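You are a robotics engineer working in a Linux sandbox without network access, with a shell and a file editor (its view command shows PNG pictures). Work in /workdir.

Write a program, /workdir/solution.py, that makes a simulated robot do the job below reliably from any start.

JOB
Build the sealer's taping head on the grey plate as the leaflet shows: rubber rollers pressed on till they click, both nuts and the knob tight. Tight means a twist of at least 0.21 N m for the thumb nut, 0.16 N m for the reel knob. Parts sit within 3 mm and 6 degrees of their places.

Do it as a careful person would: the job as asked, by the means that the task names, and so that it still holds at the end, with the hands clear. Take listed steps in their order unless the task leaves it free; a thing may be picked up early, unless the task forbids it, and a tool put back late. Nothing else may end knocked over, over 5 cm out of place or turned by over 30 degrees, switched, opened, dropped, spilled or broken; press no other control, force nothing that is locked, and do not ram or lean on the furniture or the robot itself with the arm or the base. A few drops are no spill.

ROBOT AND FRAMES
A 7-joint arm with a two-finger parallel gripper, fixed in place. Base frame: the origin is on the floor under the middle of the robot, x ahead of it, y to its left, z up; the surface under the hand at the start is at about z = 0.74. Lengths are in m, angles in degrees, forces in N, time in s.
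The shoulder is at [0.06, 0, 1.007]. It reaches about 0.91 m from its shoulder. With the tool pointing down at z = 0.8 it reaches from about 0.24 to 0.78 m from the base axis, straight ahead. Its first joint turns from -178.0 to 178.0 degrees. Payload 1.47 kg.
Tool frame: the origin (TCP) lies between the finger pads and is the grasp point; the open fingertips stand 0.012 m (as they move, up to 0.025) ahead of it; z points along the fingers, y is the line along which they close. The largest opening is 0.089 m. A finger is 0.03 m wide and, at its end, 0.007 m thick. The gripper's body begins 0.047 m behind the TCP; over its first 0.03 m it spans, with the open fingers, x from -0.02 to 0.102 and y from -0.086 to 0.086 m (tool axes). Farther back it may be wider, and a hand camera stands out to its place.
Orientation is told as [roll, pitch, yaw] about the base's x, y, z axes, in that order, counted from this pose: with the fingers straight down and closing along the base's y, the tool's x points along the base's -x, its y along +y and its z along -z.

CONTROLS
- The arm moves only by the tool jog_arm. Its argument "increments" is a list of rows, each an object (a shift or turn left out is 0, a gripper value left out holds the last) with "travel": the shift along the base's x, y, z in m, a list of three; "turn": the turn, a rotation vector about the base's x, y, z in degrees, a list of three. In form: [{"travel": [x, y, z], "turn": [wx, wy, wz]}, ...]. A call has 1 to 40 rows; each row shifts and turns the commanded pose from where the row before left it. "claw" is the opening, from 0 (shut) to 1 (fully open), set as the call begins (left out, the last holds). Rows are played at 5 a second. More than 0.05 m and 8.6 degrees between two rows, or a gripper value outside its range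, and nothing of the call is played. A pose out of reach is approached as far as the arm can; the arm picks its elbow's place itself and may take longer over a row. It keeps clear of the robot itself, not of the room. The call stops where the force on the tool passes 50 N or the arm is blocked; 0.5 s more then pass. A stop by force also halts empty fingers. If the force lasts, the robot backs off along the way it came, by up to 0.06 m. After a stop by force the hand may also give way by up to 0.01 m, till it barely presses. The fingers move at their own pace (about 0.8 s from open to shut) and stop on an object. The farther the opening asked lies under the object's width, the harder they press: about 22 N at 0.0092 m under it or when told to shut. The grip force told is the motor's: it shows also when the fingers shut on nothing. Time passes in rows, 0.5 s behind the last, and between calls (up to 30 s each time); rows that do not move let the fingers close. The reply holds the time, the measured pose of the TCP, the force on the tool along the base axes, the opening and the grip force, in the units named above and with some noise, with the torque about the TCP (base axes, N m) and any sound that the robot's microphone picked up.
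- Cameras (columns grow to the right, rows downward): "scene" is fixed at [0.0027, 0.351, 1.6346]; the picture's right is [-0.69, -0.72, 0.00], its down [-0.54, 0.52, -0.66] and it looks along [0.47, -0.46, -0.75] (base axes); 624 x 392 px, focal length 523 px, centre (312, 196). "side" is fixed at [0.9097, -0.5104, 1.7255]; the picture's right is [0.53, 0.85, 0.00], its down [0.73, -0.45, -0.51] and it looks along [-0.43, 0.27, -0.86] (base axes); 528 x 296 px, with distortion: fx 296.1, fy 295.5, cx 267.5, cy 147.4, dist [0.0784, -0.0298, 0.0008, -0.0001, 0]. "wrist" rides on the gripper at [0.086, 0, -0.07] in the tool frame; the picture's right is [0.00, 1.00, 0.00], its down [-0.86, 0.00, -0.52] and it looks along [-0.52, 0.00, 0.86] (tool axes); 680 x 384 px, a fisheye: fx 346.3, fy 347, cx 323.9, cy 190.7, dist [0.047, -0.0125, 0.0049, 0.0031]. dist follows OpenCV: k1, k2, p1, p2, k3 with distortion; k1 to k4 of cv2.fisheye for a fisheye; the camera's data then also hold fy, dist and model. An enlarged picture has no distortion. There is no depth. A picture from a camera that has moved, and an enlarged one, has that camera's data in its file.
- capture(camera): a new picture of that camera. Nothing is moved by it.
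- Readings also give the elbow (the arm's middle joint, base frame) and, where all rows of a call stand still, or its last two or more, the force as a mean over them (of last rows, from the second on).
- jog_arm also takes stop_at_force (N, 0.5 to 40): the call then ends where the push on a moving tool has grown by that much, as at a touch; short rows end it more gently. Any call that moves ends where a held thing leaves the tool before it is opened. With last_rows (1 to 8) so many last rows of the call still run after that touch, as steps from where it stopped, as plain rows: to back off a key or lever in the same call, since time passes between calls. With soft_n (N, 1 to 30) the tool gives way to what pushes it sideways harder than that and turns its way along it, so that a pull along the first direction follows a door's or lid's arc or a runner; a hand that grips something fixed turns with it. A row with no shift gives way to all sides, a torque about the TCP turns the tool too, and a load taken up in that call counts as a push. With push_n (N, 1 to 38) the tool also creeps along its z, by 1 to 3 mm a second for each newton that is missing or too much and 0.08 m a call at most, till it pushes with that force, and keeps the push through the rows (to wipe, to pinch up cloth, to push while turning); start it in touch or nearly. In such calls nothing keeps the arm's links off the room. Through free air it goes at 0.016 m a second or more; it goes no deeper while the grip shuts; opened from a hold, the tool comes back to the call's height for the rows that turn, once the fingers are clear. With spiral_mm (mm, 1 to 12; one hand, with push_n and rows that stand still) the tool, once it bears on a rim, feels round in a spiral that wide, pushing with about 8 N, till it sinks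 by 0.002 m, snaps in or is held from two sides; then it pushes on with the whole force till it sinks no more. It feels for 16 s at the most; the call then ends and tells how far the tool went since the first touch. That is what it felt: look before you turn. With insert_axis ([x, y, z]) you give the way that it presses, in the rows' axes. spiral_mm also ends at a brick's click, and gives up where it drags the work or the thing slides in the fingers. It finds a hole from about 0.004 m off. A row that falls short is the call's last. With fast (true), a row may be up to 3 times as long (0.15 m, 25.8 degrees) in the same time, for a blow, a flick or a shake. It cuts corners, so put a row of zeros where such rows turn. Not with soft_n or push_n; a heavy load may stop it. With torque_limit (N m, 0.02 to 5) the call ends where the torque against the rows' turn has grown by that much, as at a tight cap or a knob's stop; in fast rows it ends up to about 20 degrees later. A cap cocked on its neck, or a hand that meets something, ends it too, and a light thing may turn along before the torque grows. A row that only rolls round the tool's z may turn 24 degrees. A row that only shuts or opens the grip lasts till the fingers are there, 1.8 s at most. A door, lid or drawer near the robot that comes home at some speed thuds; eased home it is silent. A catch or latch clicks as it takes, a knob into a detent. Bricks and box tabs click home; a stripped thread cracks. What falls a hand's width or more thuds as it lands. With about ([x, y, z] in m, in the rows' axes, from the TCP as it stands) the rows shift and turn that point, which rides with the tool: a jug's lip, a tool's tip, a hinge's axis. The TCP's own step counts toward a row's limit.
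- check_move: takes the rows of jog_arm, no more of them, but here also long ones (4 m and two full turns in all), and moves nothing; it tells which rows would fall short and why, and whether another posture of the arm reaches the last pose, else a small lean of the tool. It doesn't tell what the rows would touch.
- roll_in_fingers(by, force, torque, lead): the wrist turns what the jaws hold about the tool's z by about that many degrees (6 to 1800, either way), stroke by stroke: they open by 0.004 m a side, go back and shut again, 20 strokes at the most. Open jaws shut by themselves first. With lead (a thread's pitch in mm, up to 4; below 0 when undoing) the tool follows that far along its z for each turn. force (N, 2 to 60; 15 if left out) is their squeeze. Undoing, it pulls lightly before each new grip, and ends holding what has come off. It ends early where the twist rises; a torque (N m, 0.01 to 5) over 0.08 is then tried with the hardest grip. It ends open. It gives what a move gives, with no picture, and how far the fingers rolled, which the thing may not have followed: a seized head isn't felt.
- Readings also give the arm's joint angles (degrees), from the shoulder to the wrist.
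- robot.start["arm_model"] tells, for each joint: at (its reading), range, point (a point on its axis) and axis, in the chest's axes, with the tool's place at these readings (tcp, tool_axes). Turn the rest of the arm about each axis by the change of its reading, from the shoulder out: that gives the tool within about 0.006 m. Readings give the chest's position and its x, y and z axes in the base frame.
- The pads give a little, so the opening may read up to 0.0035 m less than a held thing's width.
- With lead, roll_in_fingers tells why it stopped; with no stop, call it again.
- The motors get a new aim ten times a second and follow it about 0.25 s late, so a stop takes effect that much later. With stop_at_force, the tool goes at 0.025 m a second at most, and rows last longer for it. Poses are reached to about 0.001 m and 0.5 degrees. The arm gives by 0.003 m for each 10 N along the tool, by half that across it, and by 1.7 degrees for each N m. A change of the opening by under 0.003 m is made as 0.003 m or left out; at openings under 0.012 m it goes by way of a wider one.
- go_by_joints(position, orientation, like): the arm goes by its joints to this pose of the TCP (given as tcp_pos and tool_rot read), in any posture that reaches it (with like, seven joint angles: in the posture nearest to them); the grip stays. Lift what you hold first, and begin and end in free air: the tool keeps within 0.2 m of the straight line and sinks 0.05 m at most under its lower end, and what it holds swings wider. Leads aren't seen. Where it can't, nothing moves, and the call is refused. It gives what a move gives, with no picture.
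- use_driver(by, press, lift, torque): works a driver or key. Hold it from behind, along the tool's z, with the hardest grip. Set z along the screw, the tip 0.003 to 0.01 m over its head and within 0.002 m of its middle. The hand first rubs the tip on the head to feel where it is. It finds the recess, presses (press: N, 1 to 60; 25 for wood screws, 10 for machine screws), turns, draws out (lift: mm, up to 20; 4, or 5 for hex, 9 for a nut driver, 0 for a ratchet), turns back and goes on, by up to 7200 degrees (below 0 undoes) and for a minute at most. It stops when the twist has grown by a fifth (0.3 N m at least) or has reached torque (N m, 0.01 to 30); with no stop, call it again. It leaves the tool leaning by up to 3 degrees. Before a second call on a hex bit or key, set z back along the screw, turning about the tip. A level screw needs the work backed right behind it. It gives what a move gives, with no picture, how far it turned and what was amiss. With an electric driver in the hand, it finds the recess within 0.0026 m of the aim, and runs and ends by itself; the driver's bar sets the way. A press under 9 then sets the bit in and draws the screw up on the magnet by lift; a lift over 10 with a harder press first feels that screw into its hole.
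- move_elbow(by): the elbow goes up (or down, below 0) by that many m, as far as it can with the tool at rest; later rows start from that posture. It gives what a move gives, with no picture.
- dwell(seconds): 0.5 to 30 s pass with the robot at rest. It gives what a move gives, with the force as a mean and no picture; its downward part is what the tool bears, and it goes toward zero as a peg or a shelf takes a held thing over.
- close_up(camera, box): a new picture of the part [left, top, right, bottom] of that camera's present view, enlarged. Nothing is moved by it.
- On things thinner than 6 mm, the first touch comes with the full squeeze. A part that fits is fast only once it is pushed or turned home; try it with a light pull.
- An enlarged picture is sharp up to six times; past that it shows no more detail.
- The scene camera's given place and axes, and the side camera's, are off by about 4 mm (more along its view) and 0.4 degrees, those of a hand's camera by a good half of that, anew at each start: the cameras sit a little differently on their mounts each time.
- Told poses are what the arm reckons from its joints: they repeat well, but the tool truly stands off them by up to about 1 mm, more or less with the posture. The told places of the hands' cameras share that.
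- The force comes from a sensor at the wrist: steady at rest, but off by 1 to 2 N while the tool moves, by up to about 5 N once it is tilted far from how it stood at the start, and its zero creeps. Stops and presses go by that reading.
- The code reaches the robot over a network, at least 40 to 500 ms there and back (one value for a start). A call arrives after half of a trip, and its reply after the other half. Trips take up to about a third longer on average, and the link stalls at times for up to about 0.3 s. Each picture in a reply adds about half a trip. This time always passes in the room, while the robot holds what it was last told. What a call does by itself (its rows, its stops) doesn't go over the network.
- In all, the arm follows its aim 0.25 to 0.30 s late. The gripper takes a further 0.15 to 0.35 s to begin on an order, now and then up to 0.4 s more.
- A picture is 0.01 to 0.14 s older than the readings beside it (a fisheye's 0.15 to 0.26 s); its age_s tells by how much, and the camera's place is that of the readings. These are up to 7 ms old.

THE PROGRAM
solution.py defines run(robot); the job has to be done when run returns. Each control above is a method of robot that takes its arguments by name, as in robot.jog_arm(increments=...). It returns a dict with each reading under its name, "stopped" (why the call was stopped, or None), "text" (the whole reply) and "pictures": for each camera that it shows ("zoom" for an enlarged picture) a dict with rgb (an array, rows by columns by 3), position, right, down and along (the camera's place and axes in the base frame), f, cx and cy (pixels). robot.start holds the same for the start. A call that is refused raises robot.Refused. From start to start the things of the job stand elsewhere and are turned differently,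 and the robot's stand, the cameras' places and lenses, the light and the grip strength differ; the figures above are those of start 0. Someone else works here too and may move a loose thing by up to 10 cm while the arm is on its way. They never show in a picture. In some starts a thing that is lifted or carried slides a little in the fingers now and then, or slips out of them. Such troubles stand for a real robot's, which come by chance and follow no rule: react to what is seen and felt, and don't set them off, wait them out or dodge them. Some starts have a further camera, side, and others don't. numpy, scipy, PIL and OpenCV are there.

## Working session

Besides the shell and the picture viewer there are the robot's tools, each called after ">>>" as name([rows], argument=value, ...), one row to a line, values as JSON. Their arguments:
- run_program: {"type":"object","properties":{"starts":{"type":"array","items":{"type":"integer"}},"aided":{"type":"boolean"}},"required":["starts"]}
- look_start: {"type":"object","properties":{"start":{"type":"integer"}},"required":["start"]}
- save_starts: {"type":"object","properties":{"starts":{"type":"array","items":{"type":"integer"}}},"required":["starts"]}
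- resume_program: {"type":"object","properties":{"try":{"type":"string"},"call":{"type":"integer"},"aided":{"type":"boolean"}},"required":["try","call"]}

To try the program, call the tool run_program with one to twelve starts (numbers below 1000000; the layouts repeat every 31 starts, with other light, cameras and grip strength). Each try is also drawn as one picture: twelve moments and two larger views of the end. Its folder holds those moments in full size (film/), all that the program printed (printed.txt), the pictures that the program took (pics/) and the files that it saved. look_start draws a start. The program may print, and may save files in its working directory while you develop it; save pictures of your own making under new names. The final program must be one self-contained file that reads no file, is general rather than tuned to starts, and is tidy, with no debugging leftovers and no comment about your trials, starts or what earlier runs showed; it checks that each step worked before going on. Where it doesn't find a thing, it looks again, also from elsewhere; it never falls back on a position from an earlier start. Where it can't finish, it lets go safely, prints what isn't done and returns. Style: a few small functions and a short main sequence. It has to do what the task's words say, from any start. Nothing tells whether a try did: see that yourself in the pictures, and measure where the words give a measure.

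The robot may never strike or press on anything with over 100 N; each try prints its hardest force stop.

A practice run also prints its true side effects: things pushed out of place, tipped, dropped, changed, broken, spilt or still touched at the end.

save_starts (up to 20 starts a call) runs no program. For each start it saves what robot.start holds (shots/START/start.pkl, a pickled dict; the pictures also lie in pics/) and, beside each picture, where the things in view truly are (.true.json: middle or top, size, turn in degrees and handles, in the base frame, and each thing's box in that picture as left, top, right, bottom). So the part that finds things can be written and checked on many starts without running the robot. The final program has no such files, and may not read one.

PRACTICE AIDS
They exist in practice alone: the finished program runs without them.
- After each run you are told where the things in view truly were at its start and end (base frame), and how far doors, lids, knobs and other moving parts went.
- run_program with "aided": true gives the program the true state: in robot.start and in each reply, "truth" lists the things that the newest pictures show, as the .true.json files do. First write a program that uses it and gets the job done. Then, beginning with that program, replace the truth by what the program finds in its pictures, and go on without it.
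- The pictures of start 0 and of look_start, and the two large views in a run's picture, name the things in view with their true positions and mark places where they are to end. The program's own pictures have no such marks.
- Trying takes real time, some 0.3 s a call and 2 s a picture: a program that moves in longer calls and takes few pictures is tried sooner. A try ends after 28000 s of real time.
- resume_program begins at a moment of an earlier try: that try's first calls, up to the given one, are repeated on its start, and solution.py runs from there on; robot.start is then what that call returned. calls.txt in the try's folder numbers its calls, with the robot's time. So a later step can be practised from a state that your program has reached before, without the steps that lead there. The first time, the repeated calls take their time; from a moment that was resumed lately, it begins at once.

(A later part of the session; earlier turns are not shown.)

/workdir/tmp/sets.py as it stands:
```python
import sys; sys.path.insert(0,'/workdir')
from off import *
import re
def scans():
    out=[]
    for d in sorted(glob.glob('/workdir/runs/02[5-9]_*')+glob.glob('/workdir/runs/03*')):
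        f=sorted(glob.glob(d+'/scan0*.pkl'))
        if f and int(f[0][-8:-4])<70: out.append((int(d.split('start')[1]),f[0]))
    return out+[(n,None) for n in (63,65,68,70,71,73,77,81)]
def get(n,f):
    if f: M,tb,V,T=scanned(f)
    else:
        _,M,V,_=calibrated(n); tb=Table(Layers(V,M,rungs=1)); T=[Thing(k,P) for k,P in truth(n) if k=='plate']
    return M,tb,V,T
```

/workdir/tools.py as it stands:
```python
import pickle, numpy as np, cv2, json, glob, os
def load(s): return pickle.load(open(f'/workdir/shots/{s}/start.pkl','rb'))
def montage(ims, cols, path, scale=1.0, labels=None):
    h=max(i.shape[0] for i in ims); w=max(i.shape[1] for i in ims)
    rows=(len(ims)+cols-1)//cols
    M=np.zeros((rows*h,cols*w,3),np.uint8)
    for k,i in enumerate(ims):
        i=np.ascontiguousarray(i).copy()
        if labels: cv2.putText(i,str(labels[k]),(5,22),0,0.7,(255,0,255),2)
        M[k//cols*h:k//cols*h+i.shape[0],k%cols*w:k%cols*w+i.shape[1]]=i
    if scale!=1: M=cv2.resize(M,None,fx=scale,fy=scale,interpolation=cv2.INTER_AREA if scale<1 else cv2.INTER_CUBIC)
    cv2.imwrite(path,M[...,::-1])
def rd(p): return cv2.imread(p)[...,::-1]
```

```bash
cd /workdir; cat t_log.py t_drop.py t_skip.py sh.sh br.sh; cat tmp/p1.py tmp/p2.py; ls runs | tail -12
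```

```text
import pickle, time as _time, sys as _sys
np.set_printoptions(precision=1, suppress=True, linewidth=220)
LOG = open('log.txt', 'w', buffering=1); CALLS = [0]; TRUTH = [None]; BENCH = [None]
def log(*a): print(f'{CALLS[0]:4d}', *a, file=LOG)
def vec(T): return np.r_[T[:3, 3] / MM, rotation_of(T)]
_print = print
def print(*a, **k):
    if k: return _print(*a, **k)
    log('!!', *a)
    if isinstance(a[-1], ValueError):
        import traceback; log(traceback.format_exc())
    if a[0] != 'trouble:': _print(*a)
_STD = ('clock','tcp_pos','tool_rot','force','torque','gripper_width','grip_force','joint angles','elbow','chest position','chest axes')
class _Robot:
    def __init__(s, r): s.r, s.start, s.Refused = r, r.start, r.Refused
    def __getattr__(s, name):
        def call(**k):
            CALLS[0] += 1
            if _time.time() - T0 > CAP: raise TimeoutError('wall cap')
            try: r = getattr(s.r, name)(**k)
            except s.Refused as e: CALLS[0] -= 1; log('    REFUSED', name, e); raise
            if r.get('truth'): TRUTH[0] = r['truth']
            if 'tcp_pos' in r and name not in ('capture', 'close_up'):
                extra = [l[:110] for l in r['text'].split('\n') if l.split(':')[0] not in _STD and not l.startswith(('joints allow', 'stopped in', 'truth', 'mean force', 'strokes')) and l.strip()]
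                if r['stopped'] or name == 'roll_in_fingers' or k.get('claw') == 0 or r.get('heard'):
                    log('   ', name[:4], 's%s' % k['stop_at_force'] if 'stop_at_force' in k else 'shut' if k.get('claw') == 0 else '', 'F', np.array(r['force']), 'z %.1f w %.1f g %.0f' % (r['tcp_pos'][2] * 1e3 - 740, r['gripper_width'] * 1e3, r['grip_force']), re.sub(r'the force on the tool changed.*|; the commanded.*|stopped in ', '', r['stopped'] or '')[:80], r.get('heard') or '', r.get('fingers rolled') or '')
            return r
        return call
def draw(v, mount, things, name):
    im = v.data['rgb'].copy()
    for kind, P, colour in things:
        tc = inv(v.tool @ mount) @ P
        p, _ = edges(SHAPES[kind], inv(tc)[:3, 3], .002); p = p[~hidden(apply(mount @ tc, p), mount[:3, 3], v.fingers, .0007)]
        for u in project(v.data, apply(tc, p)):
            if v.inside(u): cv2.circle(im, (int(u[0] * 8), int(u[1] * 8)), 7, colour, -1, cv2.LINE_AA, 3)
    cv2.imwrite(name, im[..., ::-1])
def _pack(views): return [(v.data, v.tool, 2 * (abs(v.fingers[1].y) - v.fingers[1].b)) for v in views]
def _dump(who, views, mount, kind, P0, P, others, spread=None, reaches=None, pivot=None):
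    for i, v in enumerate(views[:2]): draw(v, mount, [(kind, P, (255, 0, 255))], f'f{CALLS[0]:04d}_{who}{"b" * i}_{kind.split()[0]}.jpg')
    pickle.dump((_pack(views), mount, kind, P0, spread, reaches, [(o.kind, o.pose) for o in others], pivot), open(f'f{CALLS[0]:04d}_{who}_{kind.split()[0]}.pkl', 'wb'))
_fit = fit; LAST = [None]
def fit(views, mount, thing, spread, reaches, others=(), pivot=None, mount_spread=None):
    P, M, share = _fit(views, mount, thing, spread, reaches, others, pivot, mount_spread)
    who = _sys._getframe(1).f_code.co_name; SHARES.append(share); LAST[0] = views
    if who == 'look_at_load' and spread[0] == 1 or who in ('take_aim', 'height_over_seat'):
        pv = thing.pose if pivot is None else pivot
        if who == 'take_aim': log('  fit', who, thing.kind, vec(inv(pv) @ P @ inv(thing.pose) @ pv), '%.2f' % share, versus(thing.kind, P))
        _dump(who, views, mount, thing.kind, thing.pose, P, others, spread, reaches, pivot)
    return P, M, share
_calibrate = Bench.calibrate
def _cal(self, plate):
    P = plate.pose
    try: _calibrate(self, plate)
    finally:
        log('  calib', vec(inv(P) @ plate.pose), 'mount', vec(inv(self.hand.told_mount) @ self.hand.mount), '%.2f' % max(SHARES[-45:]), versus('plate', plate.pose))
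        _dump('calibrate', LAST[0], self.hand.mount, 'plate', P, plate.pose, [])
Bench.calibrate = _cal
_confirm = confirm; _lose = Bench.lose; PENDING = []
def _lost(self, thing):
    while PENDING: PENDING.pop()()
    log('  LOSE', thing.kind); _lose(self, thing)
Bench.lose = _lost
def confirm(bench, thing, reaches):
    n, m, P = len(SHARES), thing.middle, thing.pose
    def tell():
        S = SHARES[n:]
        if not S: return
        log('  conf', thing.kind, (thing.middle - m) / MM, rotation_of(thing.pose @ inv(P)), '%.2f' % S[0], 'multi %.2f' % max(S[1:10]) if len(S) > 2 else '', 'flip %.2f' % S[-1] if len(S) in (2, 11) else '', versus(thing.kind, thing.pose))
        _dump('confirm', LAST[0], bench.hand.mount, thing.kind, P, thing.pose, bench.others(thing), None, reaches)
    PENDING.append(tell)
    try: return _confirm(bench, thing, reaches)
    finally:
        while PENDING: PENDING.pop()()
_examine = Bench.examine
def _exam(self, thing):
    n, m, P = len(SHARES), thing.middle, thing.pose; ok = _examine(self, thing)
    log('  exam', thing.kind, 'ok' if ok else 'FAILED', m / MM, (thing.middle - m) / MM, rotation_of(thing.pose @ inv(P)), 'best %.2f last %.2f' % (max(SHARES[n:]), SHARES[-1]), versus(thing.kind, thing.pose))
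    _dump('examine', LAST[0], self.hand.mount, thing.kind, P, thing.pose, self.others(thing)); return ok
Bench.examine = _exam
SHARES = []; T0 = _time.time(); CAP = 6000
NAMES={'taping head plate':'plate','long swing arm':'long arm','short swing arm':'short arm','spacer tube':'spacer','wiping brush':'brush','cover plate':'cover','reel hub':'hub','parcel tape roll':'tape','thumb nut':'nut','reel knob':'knob'}
def versus(kind, P):
    T = [t for t in TRUTH[0] or [] if NAMES.get(t['name'], t['name']) == kind or t['name'] == 'rubber roller' and kind in ('red roller', 'black roller')]
    if not T: return ''
    c = apply(P, (cloud(kind).min(0) + cloud(kind).max(0)) / 2); t = min(T, key=lambda t: np.linalg.norm(c - t['centre'])); d = (t['centre'] - c) / MM
    return f"TRUE {d} tilt {t['tilt']}/{tilt(P):.0f}" if abs(d).max() > 3 or abs(min(t['tilt'], 180 - t['tilt']) - tilt(P)) > 2 or kind in TORQUES and (t['tilt'] > 135) != (P[2, 2] < -.7) else ''
_locate = locate
def locate(layers, table, kind, *a):
    C = _locate(layers, table, kind, *a)
    if not C or BENCH[0] or C[0][0] < 1.5 or versus(kind, C[0][1].pose): log('  locate', kind, [(round(float(q), 2), c.middle / MM, round(tilt(c.pose))) for q, c in C[:3]], versus(kind, C[0][1].pose) if C else '')
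    return C
_take = take
def take(bench, thing, way):
    log('TAKE', thing.kind, thing.middle / MM, 'tilt %.0f/%.0f' % (tilt(way.tool), np.degrees(np.arccos(thing.pose[2, 2].clip(-1, 1)))), '>%.0f/%.0f' % (tilt(way.goal @ inv(way.place) @ way.tool), tilt(way.goal)), 'awk%.0f' % (way.grip.width / MM) if way.grip.spare < .012 else '', bench.arm.solve(way.tool).round())
    _take(bench, thing, way)
_look_at_load = look_at_load
def look_at_load(bench, target):
    before = bench.held; v = _look_at_load(bench, target); d = vec(bench.held @ inv(before))
    log('  load', bench.load.kind, d, '%.2f' % SHARES[-8], '%.2f' % max(SHARES[-7:]), versus(bench.load.kind, bench.load.pose))
    draw(v, bench.hand.mount, [(bench.load.kind, bench.load.pose, (255, 0, 255))], f'f{CALLS[0]:04d}_load_{bench.load.kind.split()[0]}.jpg')
    return v
_hos = height_over_seat
def height_over_seat(bench, thing, goal):
    h = _hos(bench, thing, goal); log('  seat', thing.kind, h if h is None else '%.1f' % (h / MM), '%.2f' % max(SHARES[-2:]), versus(thing.kind, goal)); return h
_fit_part = fit_part
def fit_part(bench, step):
    BENCH[0] = bench; h = bench.hand
    pickle.dump((h.mount, h.told_mount, vars(bench.table), [(t.kind, t.pose, t.fitted) for t in bench.things], [s is step for s in STEPS].index(True)), open(f'state{CALLS[0]:04d}.pkl', 'wb'))
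    log('STEP', step.kind, 'clock %.0f wall %.0f cpu %.0f' % (h.reading['clock'], _time.time() - T0, _time.process_time()))
    return _fit_part(bench, step)
_layers = Bench.layers
def _lay(self, views):
    pickle.dump((self.hand.mount, vars(self.table), _pack(views), [(t.kind, t.pose) for t in self.things]), open(f'scan{CALLS[0]:04d}.pkl', 'wb'))
    if not self.things: log('  table', vec(self.table.pose), self.table.white * 100, len(views))
    return _layers(self, views)
Bench.layers = _lay
_run = run
RESUME = None
def run(robot):
    robot = _Robot(robot)
    try:
        if RESUME:
            mount, told, table, things, k = pickle.loads(RESUME)
            def survey(b):
                b.hand.mount, b.hand.told_mount, b.table = mount, told, Table.__new__(Table); vars(b.table).update(table)
                for kind, P, fitted in things: b.things.append(Thing(kind, P)); b.things[-1].fitted = fitted; b.things[-1].sure = P[2, 2] > .99
                b.first_views = b.scan(BEARINGS)
            Bench.survey = survey; del STEPS[:k]
        _run(robot)
    except Exception:
        import traceback; log(traceback.format_exc()); _print("CRASH")
    log('END wall %.0f' % (_time.time() - T0))


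import os
START = int(os.getcwd().split('start')[-1]); RNG = np.random.default_rng(START); DROPPED = set()
_take2 = take
def take(bench, thing, way):
    _take2(bench, thing, way); h = bench.hand
    if START % 31 in (11, 15) or id(thing) in DROPPED or thing.kind in DROPPED or tilt(way.tool) > 5: return
    DROPPED.add(thing.kind)
    if RNG.random() < (.85 if thing.kind in ('nut', 'knob', 'brush', 'short arm') else .15):
        a, lean, z = RNG.uniform(0, 6.3), RNG.uniform(4, 14), RNG.uniform(.05, .1)
        h.move(raised(h.aim, z)); h.move(h.aim @ pose(turn=(lean * np.cos(a), lean * np.sin(a), 0))); h.grip(way.grip.width + .008); h.grip(way.grip.width + .02); h.move(raised(h.aim, .02)); h.grip(0)
        raise Trouble('DROP %s from %.0f' % (thing.kind, z * 1e3))
_keep = keep_trying
def keep_trying(bench, action, tries):
    ok = _keep(bench, action, tries)
    if not ok and tries > 5: log('!! GAVE UP'); _keep(bench, lambda: recover(bench), 2)
    return ok or tries > 5


def tighten(hand, kind): return True
_hos2 = height_over_seat
def height_over_seat(bench, thing, goal):
    h = _hos2(bench, thing, goal); return 0 if thing.kind in TORQUES else h
#!/bin/bash
# compact log
sed -e "s/  */ /g; s/\[ /[/g; s/ \]/]/g; s/-0\. /0 /g; s/\. / /g; s/\.\]/]/g; s/array//g; s/the force on the tool changed.*//; s/; the commanded.*//; s/ *$//" "$1/log.txt"
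#!/bin/bash
# troubles only
for d in "$@"; do echo "== $d $(grep -c TAKE $d/log.txt) takes, $(grep -c 's10 \|s8 ' $d/log.txt) stops, $(grep END $d/log.txt | cut -c1-40)"; ./sh.sh $d | awk '/STEP/{k=$3" "$4} /!!|REFUSED|Error|calib|exam.*(FAILED|TRUE)|seat.*(None|TRUE)|conf.*TRUE|TAKE.*(awk)/{sub(/trouble: /,""); print substr($0,1,130) " <" k ">"}'; done
from sets import *
def load(n): return pickle.load(open(f'/workdir/shots/{n%31}/start.pkl','rb'))
def state(path):
    M,told,tb,things,k=pickle.load(open(path,'rb')); n=int(path.split('start')[1].split('/')[0]); T=[]
    for kind,P,fitted in things: T.append(Thing(kind,P)); T[-1].fitted=fitted
    return Arm(load(n)),table_of(tb),T
if __name__=='__main__':
    arm,tb,T=state('/workdir/runs/029_start187/state0046.pkl'); t=[o for o in T if o.kind=='hub'][0]
    pts=np.vstack([o.points for o in T if o is not t]+[arm.column,tb.wall])
    print([(o.kind,o.middle.round(2)) for o in T if o.kind in('leaflet','hub')], np.hypot(*(t.middle-arm.shoulder)[:2]))
    G=free_places(arm,'hub',UPRIGHT,tb,pts); print(len(G),{tuple(g[:2,3].round(2)) for g in G})
    W=sorted(grasps(arm,t,GRIPS['hub'],range(-180,180,5),G[0] if G else pose(),pts),key=lambda p:-p[0]); print(len(W),[(round(v),round(tilt(w.tool))) for v,w in W[:10]])
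from p1 import *
from multiprocessing import Pool
arm,tb,T=state('/workdir/runs/028_start201/state0046.pkl')
def work(a):
    kind,turn,yaw=a; out=[]
    for r in np.arange(.80,1.04,.02):
        t=Thing(kind,pose((.06+r,0,TABLE),(0,0,yaw))@resting(kind,turn)); best=0
        for grips,every in((GRIPS[kind],5),(awkward_grips(kind),15)):
            W=list(grasps(arm,t,grips,range(-180,180,every),resting(kind,UPRIGHT),arm.column))
            if W: best=max(W,key=lambda p:p[0]); break
        if not best: break
        out=[r,best[0],tilt(best[1].tool)]
    return f'{kind} {turn} {yaw}: {np.round(out,2)}'
if __name__=='__main__':
    print(load(15)['arm_model']['range'],arm.low,arm.high,arm.at,arm.points)
    print('\n'.join(Pool(2).map(work,[('tape',UPRIGHT,0),('nut',UPRIGHT,0),('knob',UPRIGHT,0),('hub',UPRIGHT,0),('long arm',UPRIGHT,0),('spacer',UPRIGHT,0),('cover',UPRIGHT,0),('cover',UPRIGHT,90),('red roller',LYING,0),('red roller',LYING,90),('brush',UPRIGHT,0),('brush',UPRIGHT,45)],1)))
    import collections; R=collections.defaultdict(list)
    for n in range(20):
        for k,P in truth(n): R[k].append(np.hypot(P[0,3]-.06,P[1,3]))
    for k,v in R.items(): print(k,np.sort(v)[-6:].round(2))
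027_start174
028_start164
028_start187
028_start194
028_start197
028_start200
028_start201
028_start202
028_start205
029_start142
029_start187
029_start200
```

```bash
cd /workdir; mkdir -p old4; cp v_*.py m_*.py t_log.py old4/; cat tmp/th.py; cd tmp; python3 th.py 2>&1 | tail -30
```

```text
from sets import *
def load(n): return pickle.load(open(f'/workdir/shots/{n%31}/start.pkl','rb'))
rows=[]
for d in sorted(glob.glob('/workdir/runs/02[5-8]_*')):
    if not os.path.exists(d+'/log.txt'): continue
    L=open(d+'/log.txt').read().split('\n'); n=int(d.split('start')[1]); arm=None
    for i,l in enumerate(L):
        m=re.match(r'\s*\d+ STEP (.*) clock',l)
        if m: kind=m[1]
        m=re.search(r'shut F.* z ([\d.]+)',l)
        if m: z0=float(m[1])
        m=re.search(r'^\s*(\d+) .* s8 F (\[.*\]) z ([\d.]+)',l)
        if m and kind in('nut','knob'):
            sink=(87 if kind=='knob' else 88)-(float(m[3])-z0); ok=' s4 ' in L[i+1] and int(L[i+1].split()[0])<=int(m[1])+2
            if sink>1.2 and not ok or ok:
                f=glob.glob(d+'/f%04d_take_aim*.pkl'%(int(m[1])-2)); q=''
                if f:
                    arm=arm or Arm(load(n)); j=arm.solve(dump(f[0])[0][0].tool); q=j[6].round() if j is not None else None
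                rows.append((kind,ok,round(sink,1),q,n,int(m[1]),m[2]))
for k in('nut','knob'):
    print(k,'ok',[(r[2],int(r[3] or 0)) for r in rows if r[0]==k and r[1]])
    for r in rows:
        if r[0]==k and not r[1]: print('  FAIL',r[2:])
  FAIL (1.4, np.float64(22.0), 156, 2357, '[-0.1 -0.4  0.1]')
  FAIL (2.8, np.float64(23.0), 156, 2364, '[-0.2 -0.3 -0.1]')
  FAIL (3.8, '', 156, 2372, '[-1.4 -0.8 -0.2]')
  FAIL (2.1, np.float64(-1.0), 174, 414, '[ 0.7 -0.1 -0.7]')
  FAIL (1.9, np.float64(-0.0), 174, 556, '[ 0.6 -0.2 -0.4]')
  FAIL (2.4, np.float64(-0.0), 174, 583, '[-1.5 -1.1 -0.2]')
  FAIL (1.6, np.float64(0.0), 174, 588, '[ 0.6 -0.1 -0.6]')
  FAIL (3.5, np.float64(-24.0), 194, 1222, '[-1.4 -0.8 -0.3]')
knob ok [(3.2, 5), (3.5, -4), (3.3, -2), (3.3, -7), (3.7, -8), (3.1, 7), (3.3, 0), (3.3, -5), (3.4, 2), (3.2, 1), (3.6, -1), (3.3, -2), (3.3, 1), (3.2, 1), (3.2, 2), (3.1, 8), (4.6, 12), (3.2, 1), (2.9, 0), (3.2, -2), (3.0, 1), (2.9, 2), (3.3, 2), (3.4, 2), (3.7, -4)]
  FAIL (1.3, np.float64(-2.0), 156, 3019, '[ 0.1 -0.2  0.4]')
  FAIL (1.5, np.float64(-2.0), 156, 3029, '[-1.1 -0.6  0.6]')
  FAIL (1.7, np.float64(-2.0), 156, 3039, '[ 0.1 -0.3 -0.1]')
  FAIL (2.1, np.float64(-2.0), 156, 3044, '[-0.4 -0.1  0.8]')
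  FAIL (2.3, np.float64(-2.0), 156, 3049, '[ 0.2 -0.8  0.5]')
  FAIL (2.2, np.float64(-1.0), 156, 3315, '[-0.2 -0.3 -1. ]')
  FAIL (3.1, np.float64(-1.0), 156, 3320, '[-0.9 -0.6  1.1]')
  FAIL (2.9, np.float64(-1.0), 156, 3330, '[ 0.2  0.  -3.7]')
  FAIL (3.2, np.float64(-1.0), 156, 3469, '[ 0.5  2.1 -2.3]')
  FAIL (3.2, np.float64(-1.0), 156, 3475, '[ 3.3 -0.9 -2.1]')
  FAIL (1.5, np.float64(12.0), 174, 954, '[ 0.8 -0.6  0. ]')
  FAIL (2.3, np.float64(12.0), 174, 959, '[ 0.6 -0.2  0. ]')
  FAIL (1.9, np.float64(12.0), 174, 964, '[ 0.6 -0.1 -0.2]')
  FAIL (3.4, np.float64(-2.0), 187, 853, '[-1.   0.1  0.1]')
  FAIL (2.7, np.float64(-0.0), 187, 1199, '[-1.1 -0.6 -0.5]')
  FAIL (1.9, np.float64(-1.0), 187, 1204, '[-1.1 -0.3 -0.3]')
  FAIL (2.7, np.float64(0.0), 187, 1250, '[ 2.2 -0.4 -1.3]')
  FAIL (2.0, np.float64(-0.0), 187, 1255, '[ 0.7 -1.1 -2.7]')
  FAIL (2.7, np.float64(1.0), 200, 895, '[-0.5 -0.8 -0.1]')
  FAIL (2.4, np.float64(1.0), 200, 976, '[-0.8 -1.1  0.3]')
  FAIL (2.8, np.float64(2.0), 202, 819, '[-0.3 -0.6  0.2]')
```

```bash
cd /workdir; cat t_e9.py; cat tmp/sets.py off.py; cat tmp/c5.py
```

```text
import os
START = int(os.getcwd().split('start')[-1])
STEPS[:] = [s for s in STEPS if s.kind in ('hub', 'knob')]
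_put_on = put_on
def put_on(bench, step, goal):
    if step.kind != 'knob': return _put_on(bench, step, goal)
    hand, base = bench.hand, bench.get('plate'); seat = inv(base.pose) @ goal
    np.set_printoptions(precision=2)
    def wide(tag, follow=False):
        v = hand.look(); bench.load.pose = hand.pose @ bench.held
        P, _, share = _fit([v], hand.mount, base, (3, 3, 1, .01, .01, 1), (6, 4, 2.5, 1.5, 1, .7), bench.others(base))
        d = (inv(hand.pose)[:3, :3] @ ((P @ seat)[:3, 3] - (base.pose @ seat)[:3, 3])) / MM
        log('   wide', tag, d, 'yaw %.2f' % rotation_of(P @ inv(base.pose))[2], '%.2f' % share)
        if follow: P[2, 3] = base.pose[2, 3]; bench.follow(base, P)
    def state(tag, tool):
        R = inv(tool)[:3, :3]; r = hand.reading
        log('   ', tag, vec(inv(tool) @ hand.pose), 'F', R @ (np.array(r['force']) - F0), 'T', R @ (np.array(r['torque']) - T0_) * 100)
    offs = [(0, 0), (1, 0), (-1, 0), (.5, 0), (-.5, 0), (1.5, 0), (-1.5, 0), (0, 1), (0, -1), (2.5, 0)]
    for off in offs:
        take_aim(bench, step, seat); wide('before', True); take_aim(bench, step, seat)
        tool = nudged(base.pose @ seat @ inv(bench.held), (*off, 0)); log('OFFSET', off, 'held', vec(bench.held)[:3], 'tip %.1f' % (step.tip / MM))
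        hand.reach(raised(tool, step.tip + 3 * MM)); hand.do('dwell', hand.aim, seconds=.5)
        F0, T0_ = np.array(hand.reading['force']), np.array(hand.reading['torque'])
        hand.move(raised(tool, -4 * MM), stride=0.005, stop_at_force=8); state('stop', tool); log('     ', hand.reading['stopped']); wide('down')
        hand.move(raised(hand.aim, -1.5 * MM)); hand.do('dwell', hand.aim, seconds=.5); state('press', tool)
        for k in range(2): hand.move(raised(hand.aim, 3 * MM)); state('up', tool)
        hand.reach(raised(hand.aim, tool[2, 3] + step.tip + 0.018 - hand.aim[2, 3])); wide('after', True)
    raise SystemError
import sys; sys.path.insert(0,'/workdir')
from off import *
import re
def scans():
    out=[]
    for d in sorted(glob.glob('/workdir/runs/02[5-9]_*')+glob.glob('/workdir/runs/03*')):
        f=sorted(glob.glob(d+'/scan0*.pkl'))
        if f and int(f[0][-8:-4])<70: out.append((int(d.split('start')[1]),f[0]))
    return out+[(n,None) for n in (63,65,68,70,71,73,77,81)]
def get(n,f):
    if f: M,tb,V,T=scanned(f)
    else:
        _,M,V,_=calibrated(n); tb=Table(Layers(V,M,rungs=1)); T=[Thing(k,P) for k,P in truth(n) if k=='plate']
    return M,tb,V,T
from tools import *
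exec(''.join(open(f'/workdir/{n}.py').read() for n in ['v_core','v_parts','v_fit','v_find','v_search','m_arm','m_plan','m_bench','m_act']))
np.set_printoptions(precision=2,suppress=True,linewidth=200)
def vec(T): return np.r_[T[:3,3]/MM,rotation_of(T)]
def pic(path):
    d=json.load(open(path+'.json')); d['rgb']=np.ascontiguousarray(rd(path+'.png')); return d
def draw(v,mount,things,step=.0015):
    im=v.data['rgb'].copy()
    for S,P in things:
        tc=inv(v.tool@mount)@P
        p,_=edges(S,inv(tc)[:3,3],step); p=p[~hidden(apply(mount@tc,p),mount[:3,3],v.fingers,.0007)]
        for u in project(v.data,apply(tc,p)):
            if v.inside(u): cv2.circle(im,(int(u[0]*8),int(u[1]*8)),7,(255,0,255),-1,cv2.LINE_AA,3)
    return im
def survey(n):
    M,L=pickle.load(open(glob.glob(f'/workdir/runs/*_start{n}/log.pkl')[-1],'rb')); return M,[View(*l) for l in L]
def ortho(views,M,z,lo,hi,res):
    x,y=np.meshgrid(np.arange(lo[0],hi[0],res),np.arange(hi[1],lo[1],-res)); P=np.dstack([x,y,x*0+z])
    out=np.zeros((*x.shape,3),np.uint8); best=np.full(x.shape,1e9)
    for v in views:
        C=v.tool@M; u=project(v.data,apply(inv(C),P)); d=np.linalg.norm(P-C[:3,3],axis=2)+np.where(v.inside(u)&(u[...,1]<245),0,1e9)
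        im=cv2.remap(v.data['rgb'],u.astype(np.float32),None,cv2.INTER_LINEAR); m=d<best; out[m]=im[m]; best[m]=d[m]
    return out
NAMES={'taping head plate':'plate','long swing arm':'long arm','short swing arm':'short arm','knurled roller':'knurled roller','guide roller':'guide roller','spacer tube':'spacer','wiping brush':'brush','cover plate':'cover','reel hub':'hub','parcel tape roll':'tape','rubber roller':'roller','thumb nut':'nut','reel knob':'knob'}
def truth(n):
    T=[]
    for f in glob.glob(f'/workdir/shots/{n%31}/pics/*.true.json'):
        for t in json.load(open(f))['things']:
            if not any(t['name']==u['name'] and t['centre']==u['centre'] for u in T): T.append(t)
    out=[]
    for t in T:
        k=NAMES[t['name']]
        if t['tilt']>45:
            H={'roller':50,'spacer':58}.get(k,55)
            P=pose(t['centre'],(0,0,t['yaw']+90))@pose(turn=(0,90,0))@pose((0,0,-H/2000))
        else:
            P=pose((*t['centre'][:2],t['foot_top_z'][0]),(0,0,t['yaw']))@pose({'long arm':(-.046,0,0),'short arm':(-.037,0,0),'brush':(0,.008,0)}.get(k,(0,0,0)))
        out.append((k,P))
    return out
def calibrated(n):
    M0,V=survey(n); T=truth(n); P=[p for k,p in T if k=='plate'][0]
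    near=sorted(V,key=lambda v:np.linalg.norm(v.tool[:2,3]-P[:2,3]))[:5]
    P,M,sh=fit(near,M0,Thing('plate',P),(.3,.3,.01,.05,.05,2),(8,5,3,2,1.5,1,1),mount_spread=(3,3,4,.3,.3,.3))
    return M0,M,V,T
def dump(path):
    V,M,kind,P,spread,reaches,others,pivot=pickle.load(open(path,'rb'))
    return [View(*v) for v in V],M,Thing(kind,P),spread,reaches,[Thing(*o) for o in others],pivot

def camera_pose(p): return frame([p[k] for k in ('right','down','along')],p['position'])
def table_of(d):
    t=Table.__new__(Table); vars(t).update(d); return t
def scanned(path):
    M,tb,V,things=pickle.load(open(path,'rb')); return M,table_of(tb),[View(*v) for v in V],[Thing(*t) for t in things]
from sets import *
from multiprocessing import Pool
def load(n): return pickle.load(open(f'/workdir/shots/{n%31}/start.pkl','rb'))
def work(f):
    V,M,t,*_=dump(f); n=int(f.split('start')[1].split('/')[0]); out=f[14:26]
    T=[P for k,P in truth(n) if k=='plate'][0]
    P,_,s=fit(V,M,t,(5,5,.3,.05,.05,2),(4,2.5,1.5,1,1,.7),mount_spread=(.01,)*6); M0=M
    for reaches in ((1,.7),(2.5,1.5,1,1,.7),(2.5,2,1.5,1.5,1,1,.7),(4,3,2.5,2,1.5,1.5,1,1,.7)):
        P,M,s=fit(V,M,Thing('plate',P),(5,5,.3,.05,.05,2),reaches,mount_spread=(3,3,4,.3,.3,.3))
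        out+=f'\n   {s:.2f} dM {vec(inv(M0)@M).round(1)} P {((P-T)[:3,3]/MM).round(1)} tilt {tilt(P):.2f}'
    return out
fs=sorted(glob.glob('/workdir/runs/02[89]*/f00*_calibrate_plate.pkl'))
print('\n'.join(Pool(2).map(work,fs)))
```

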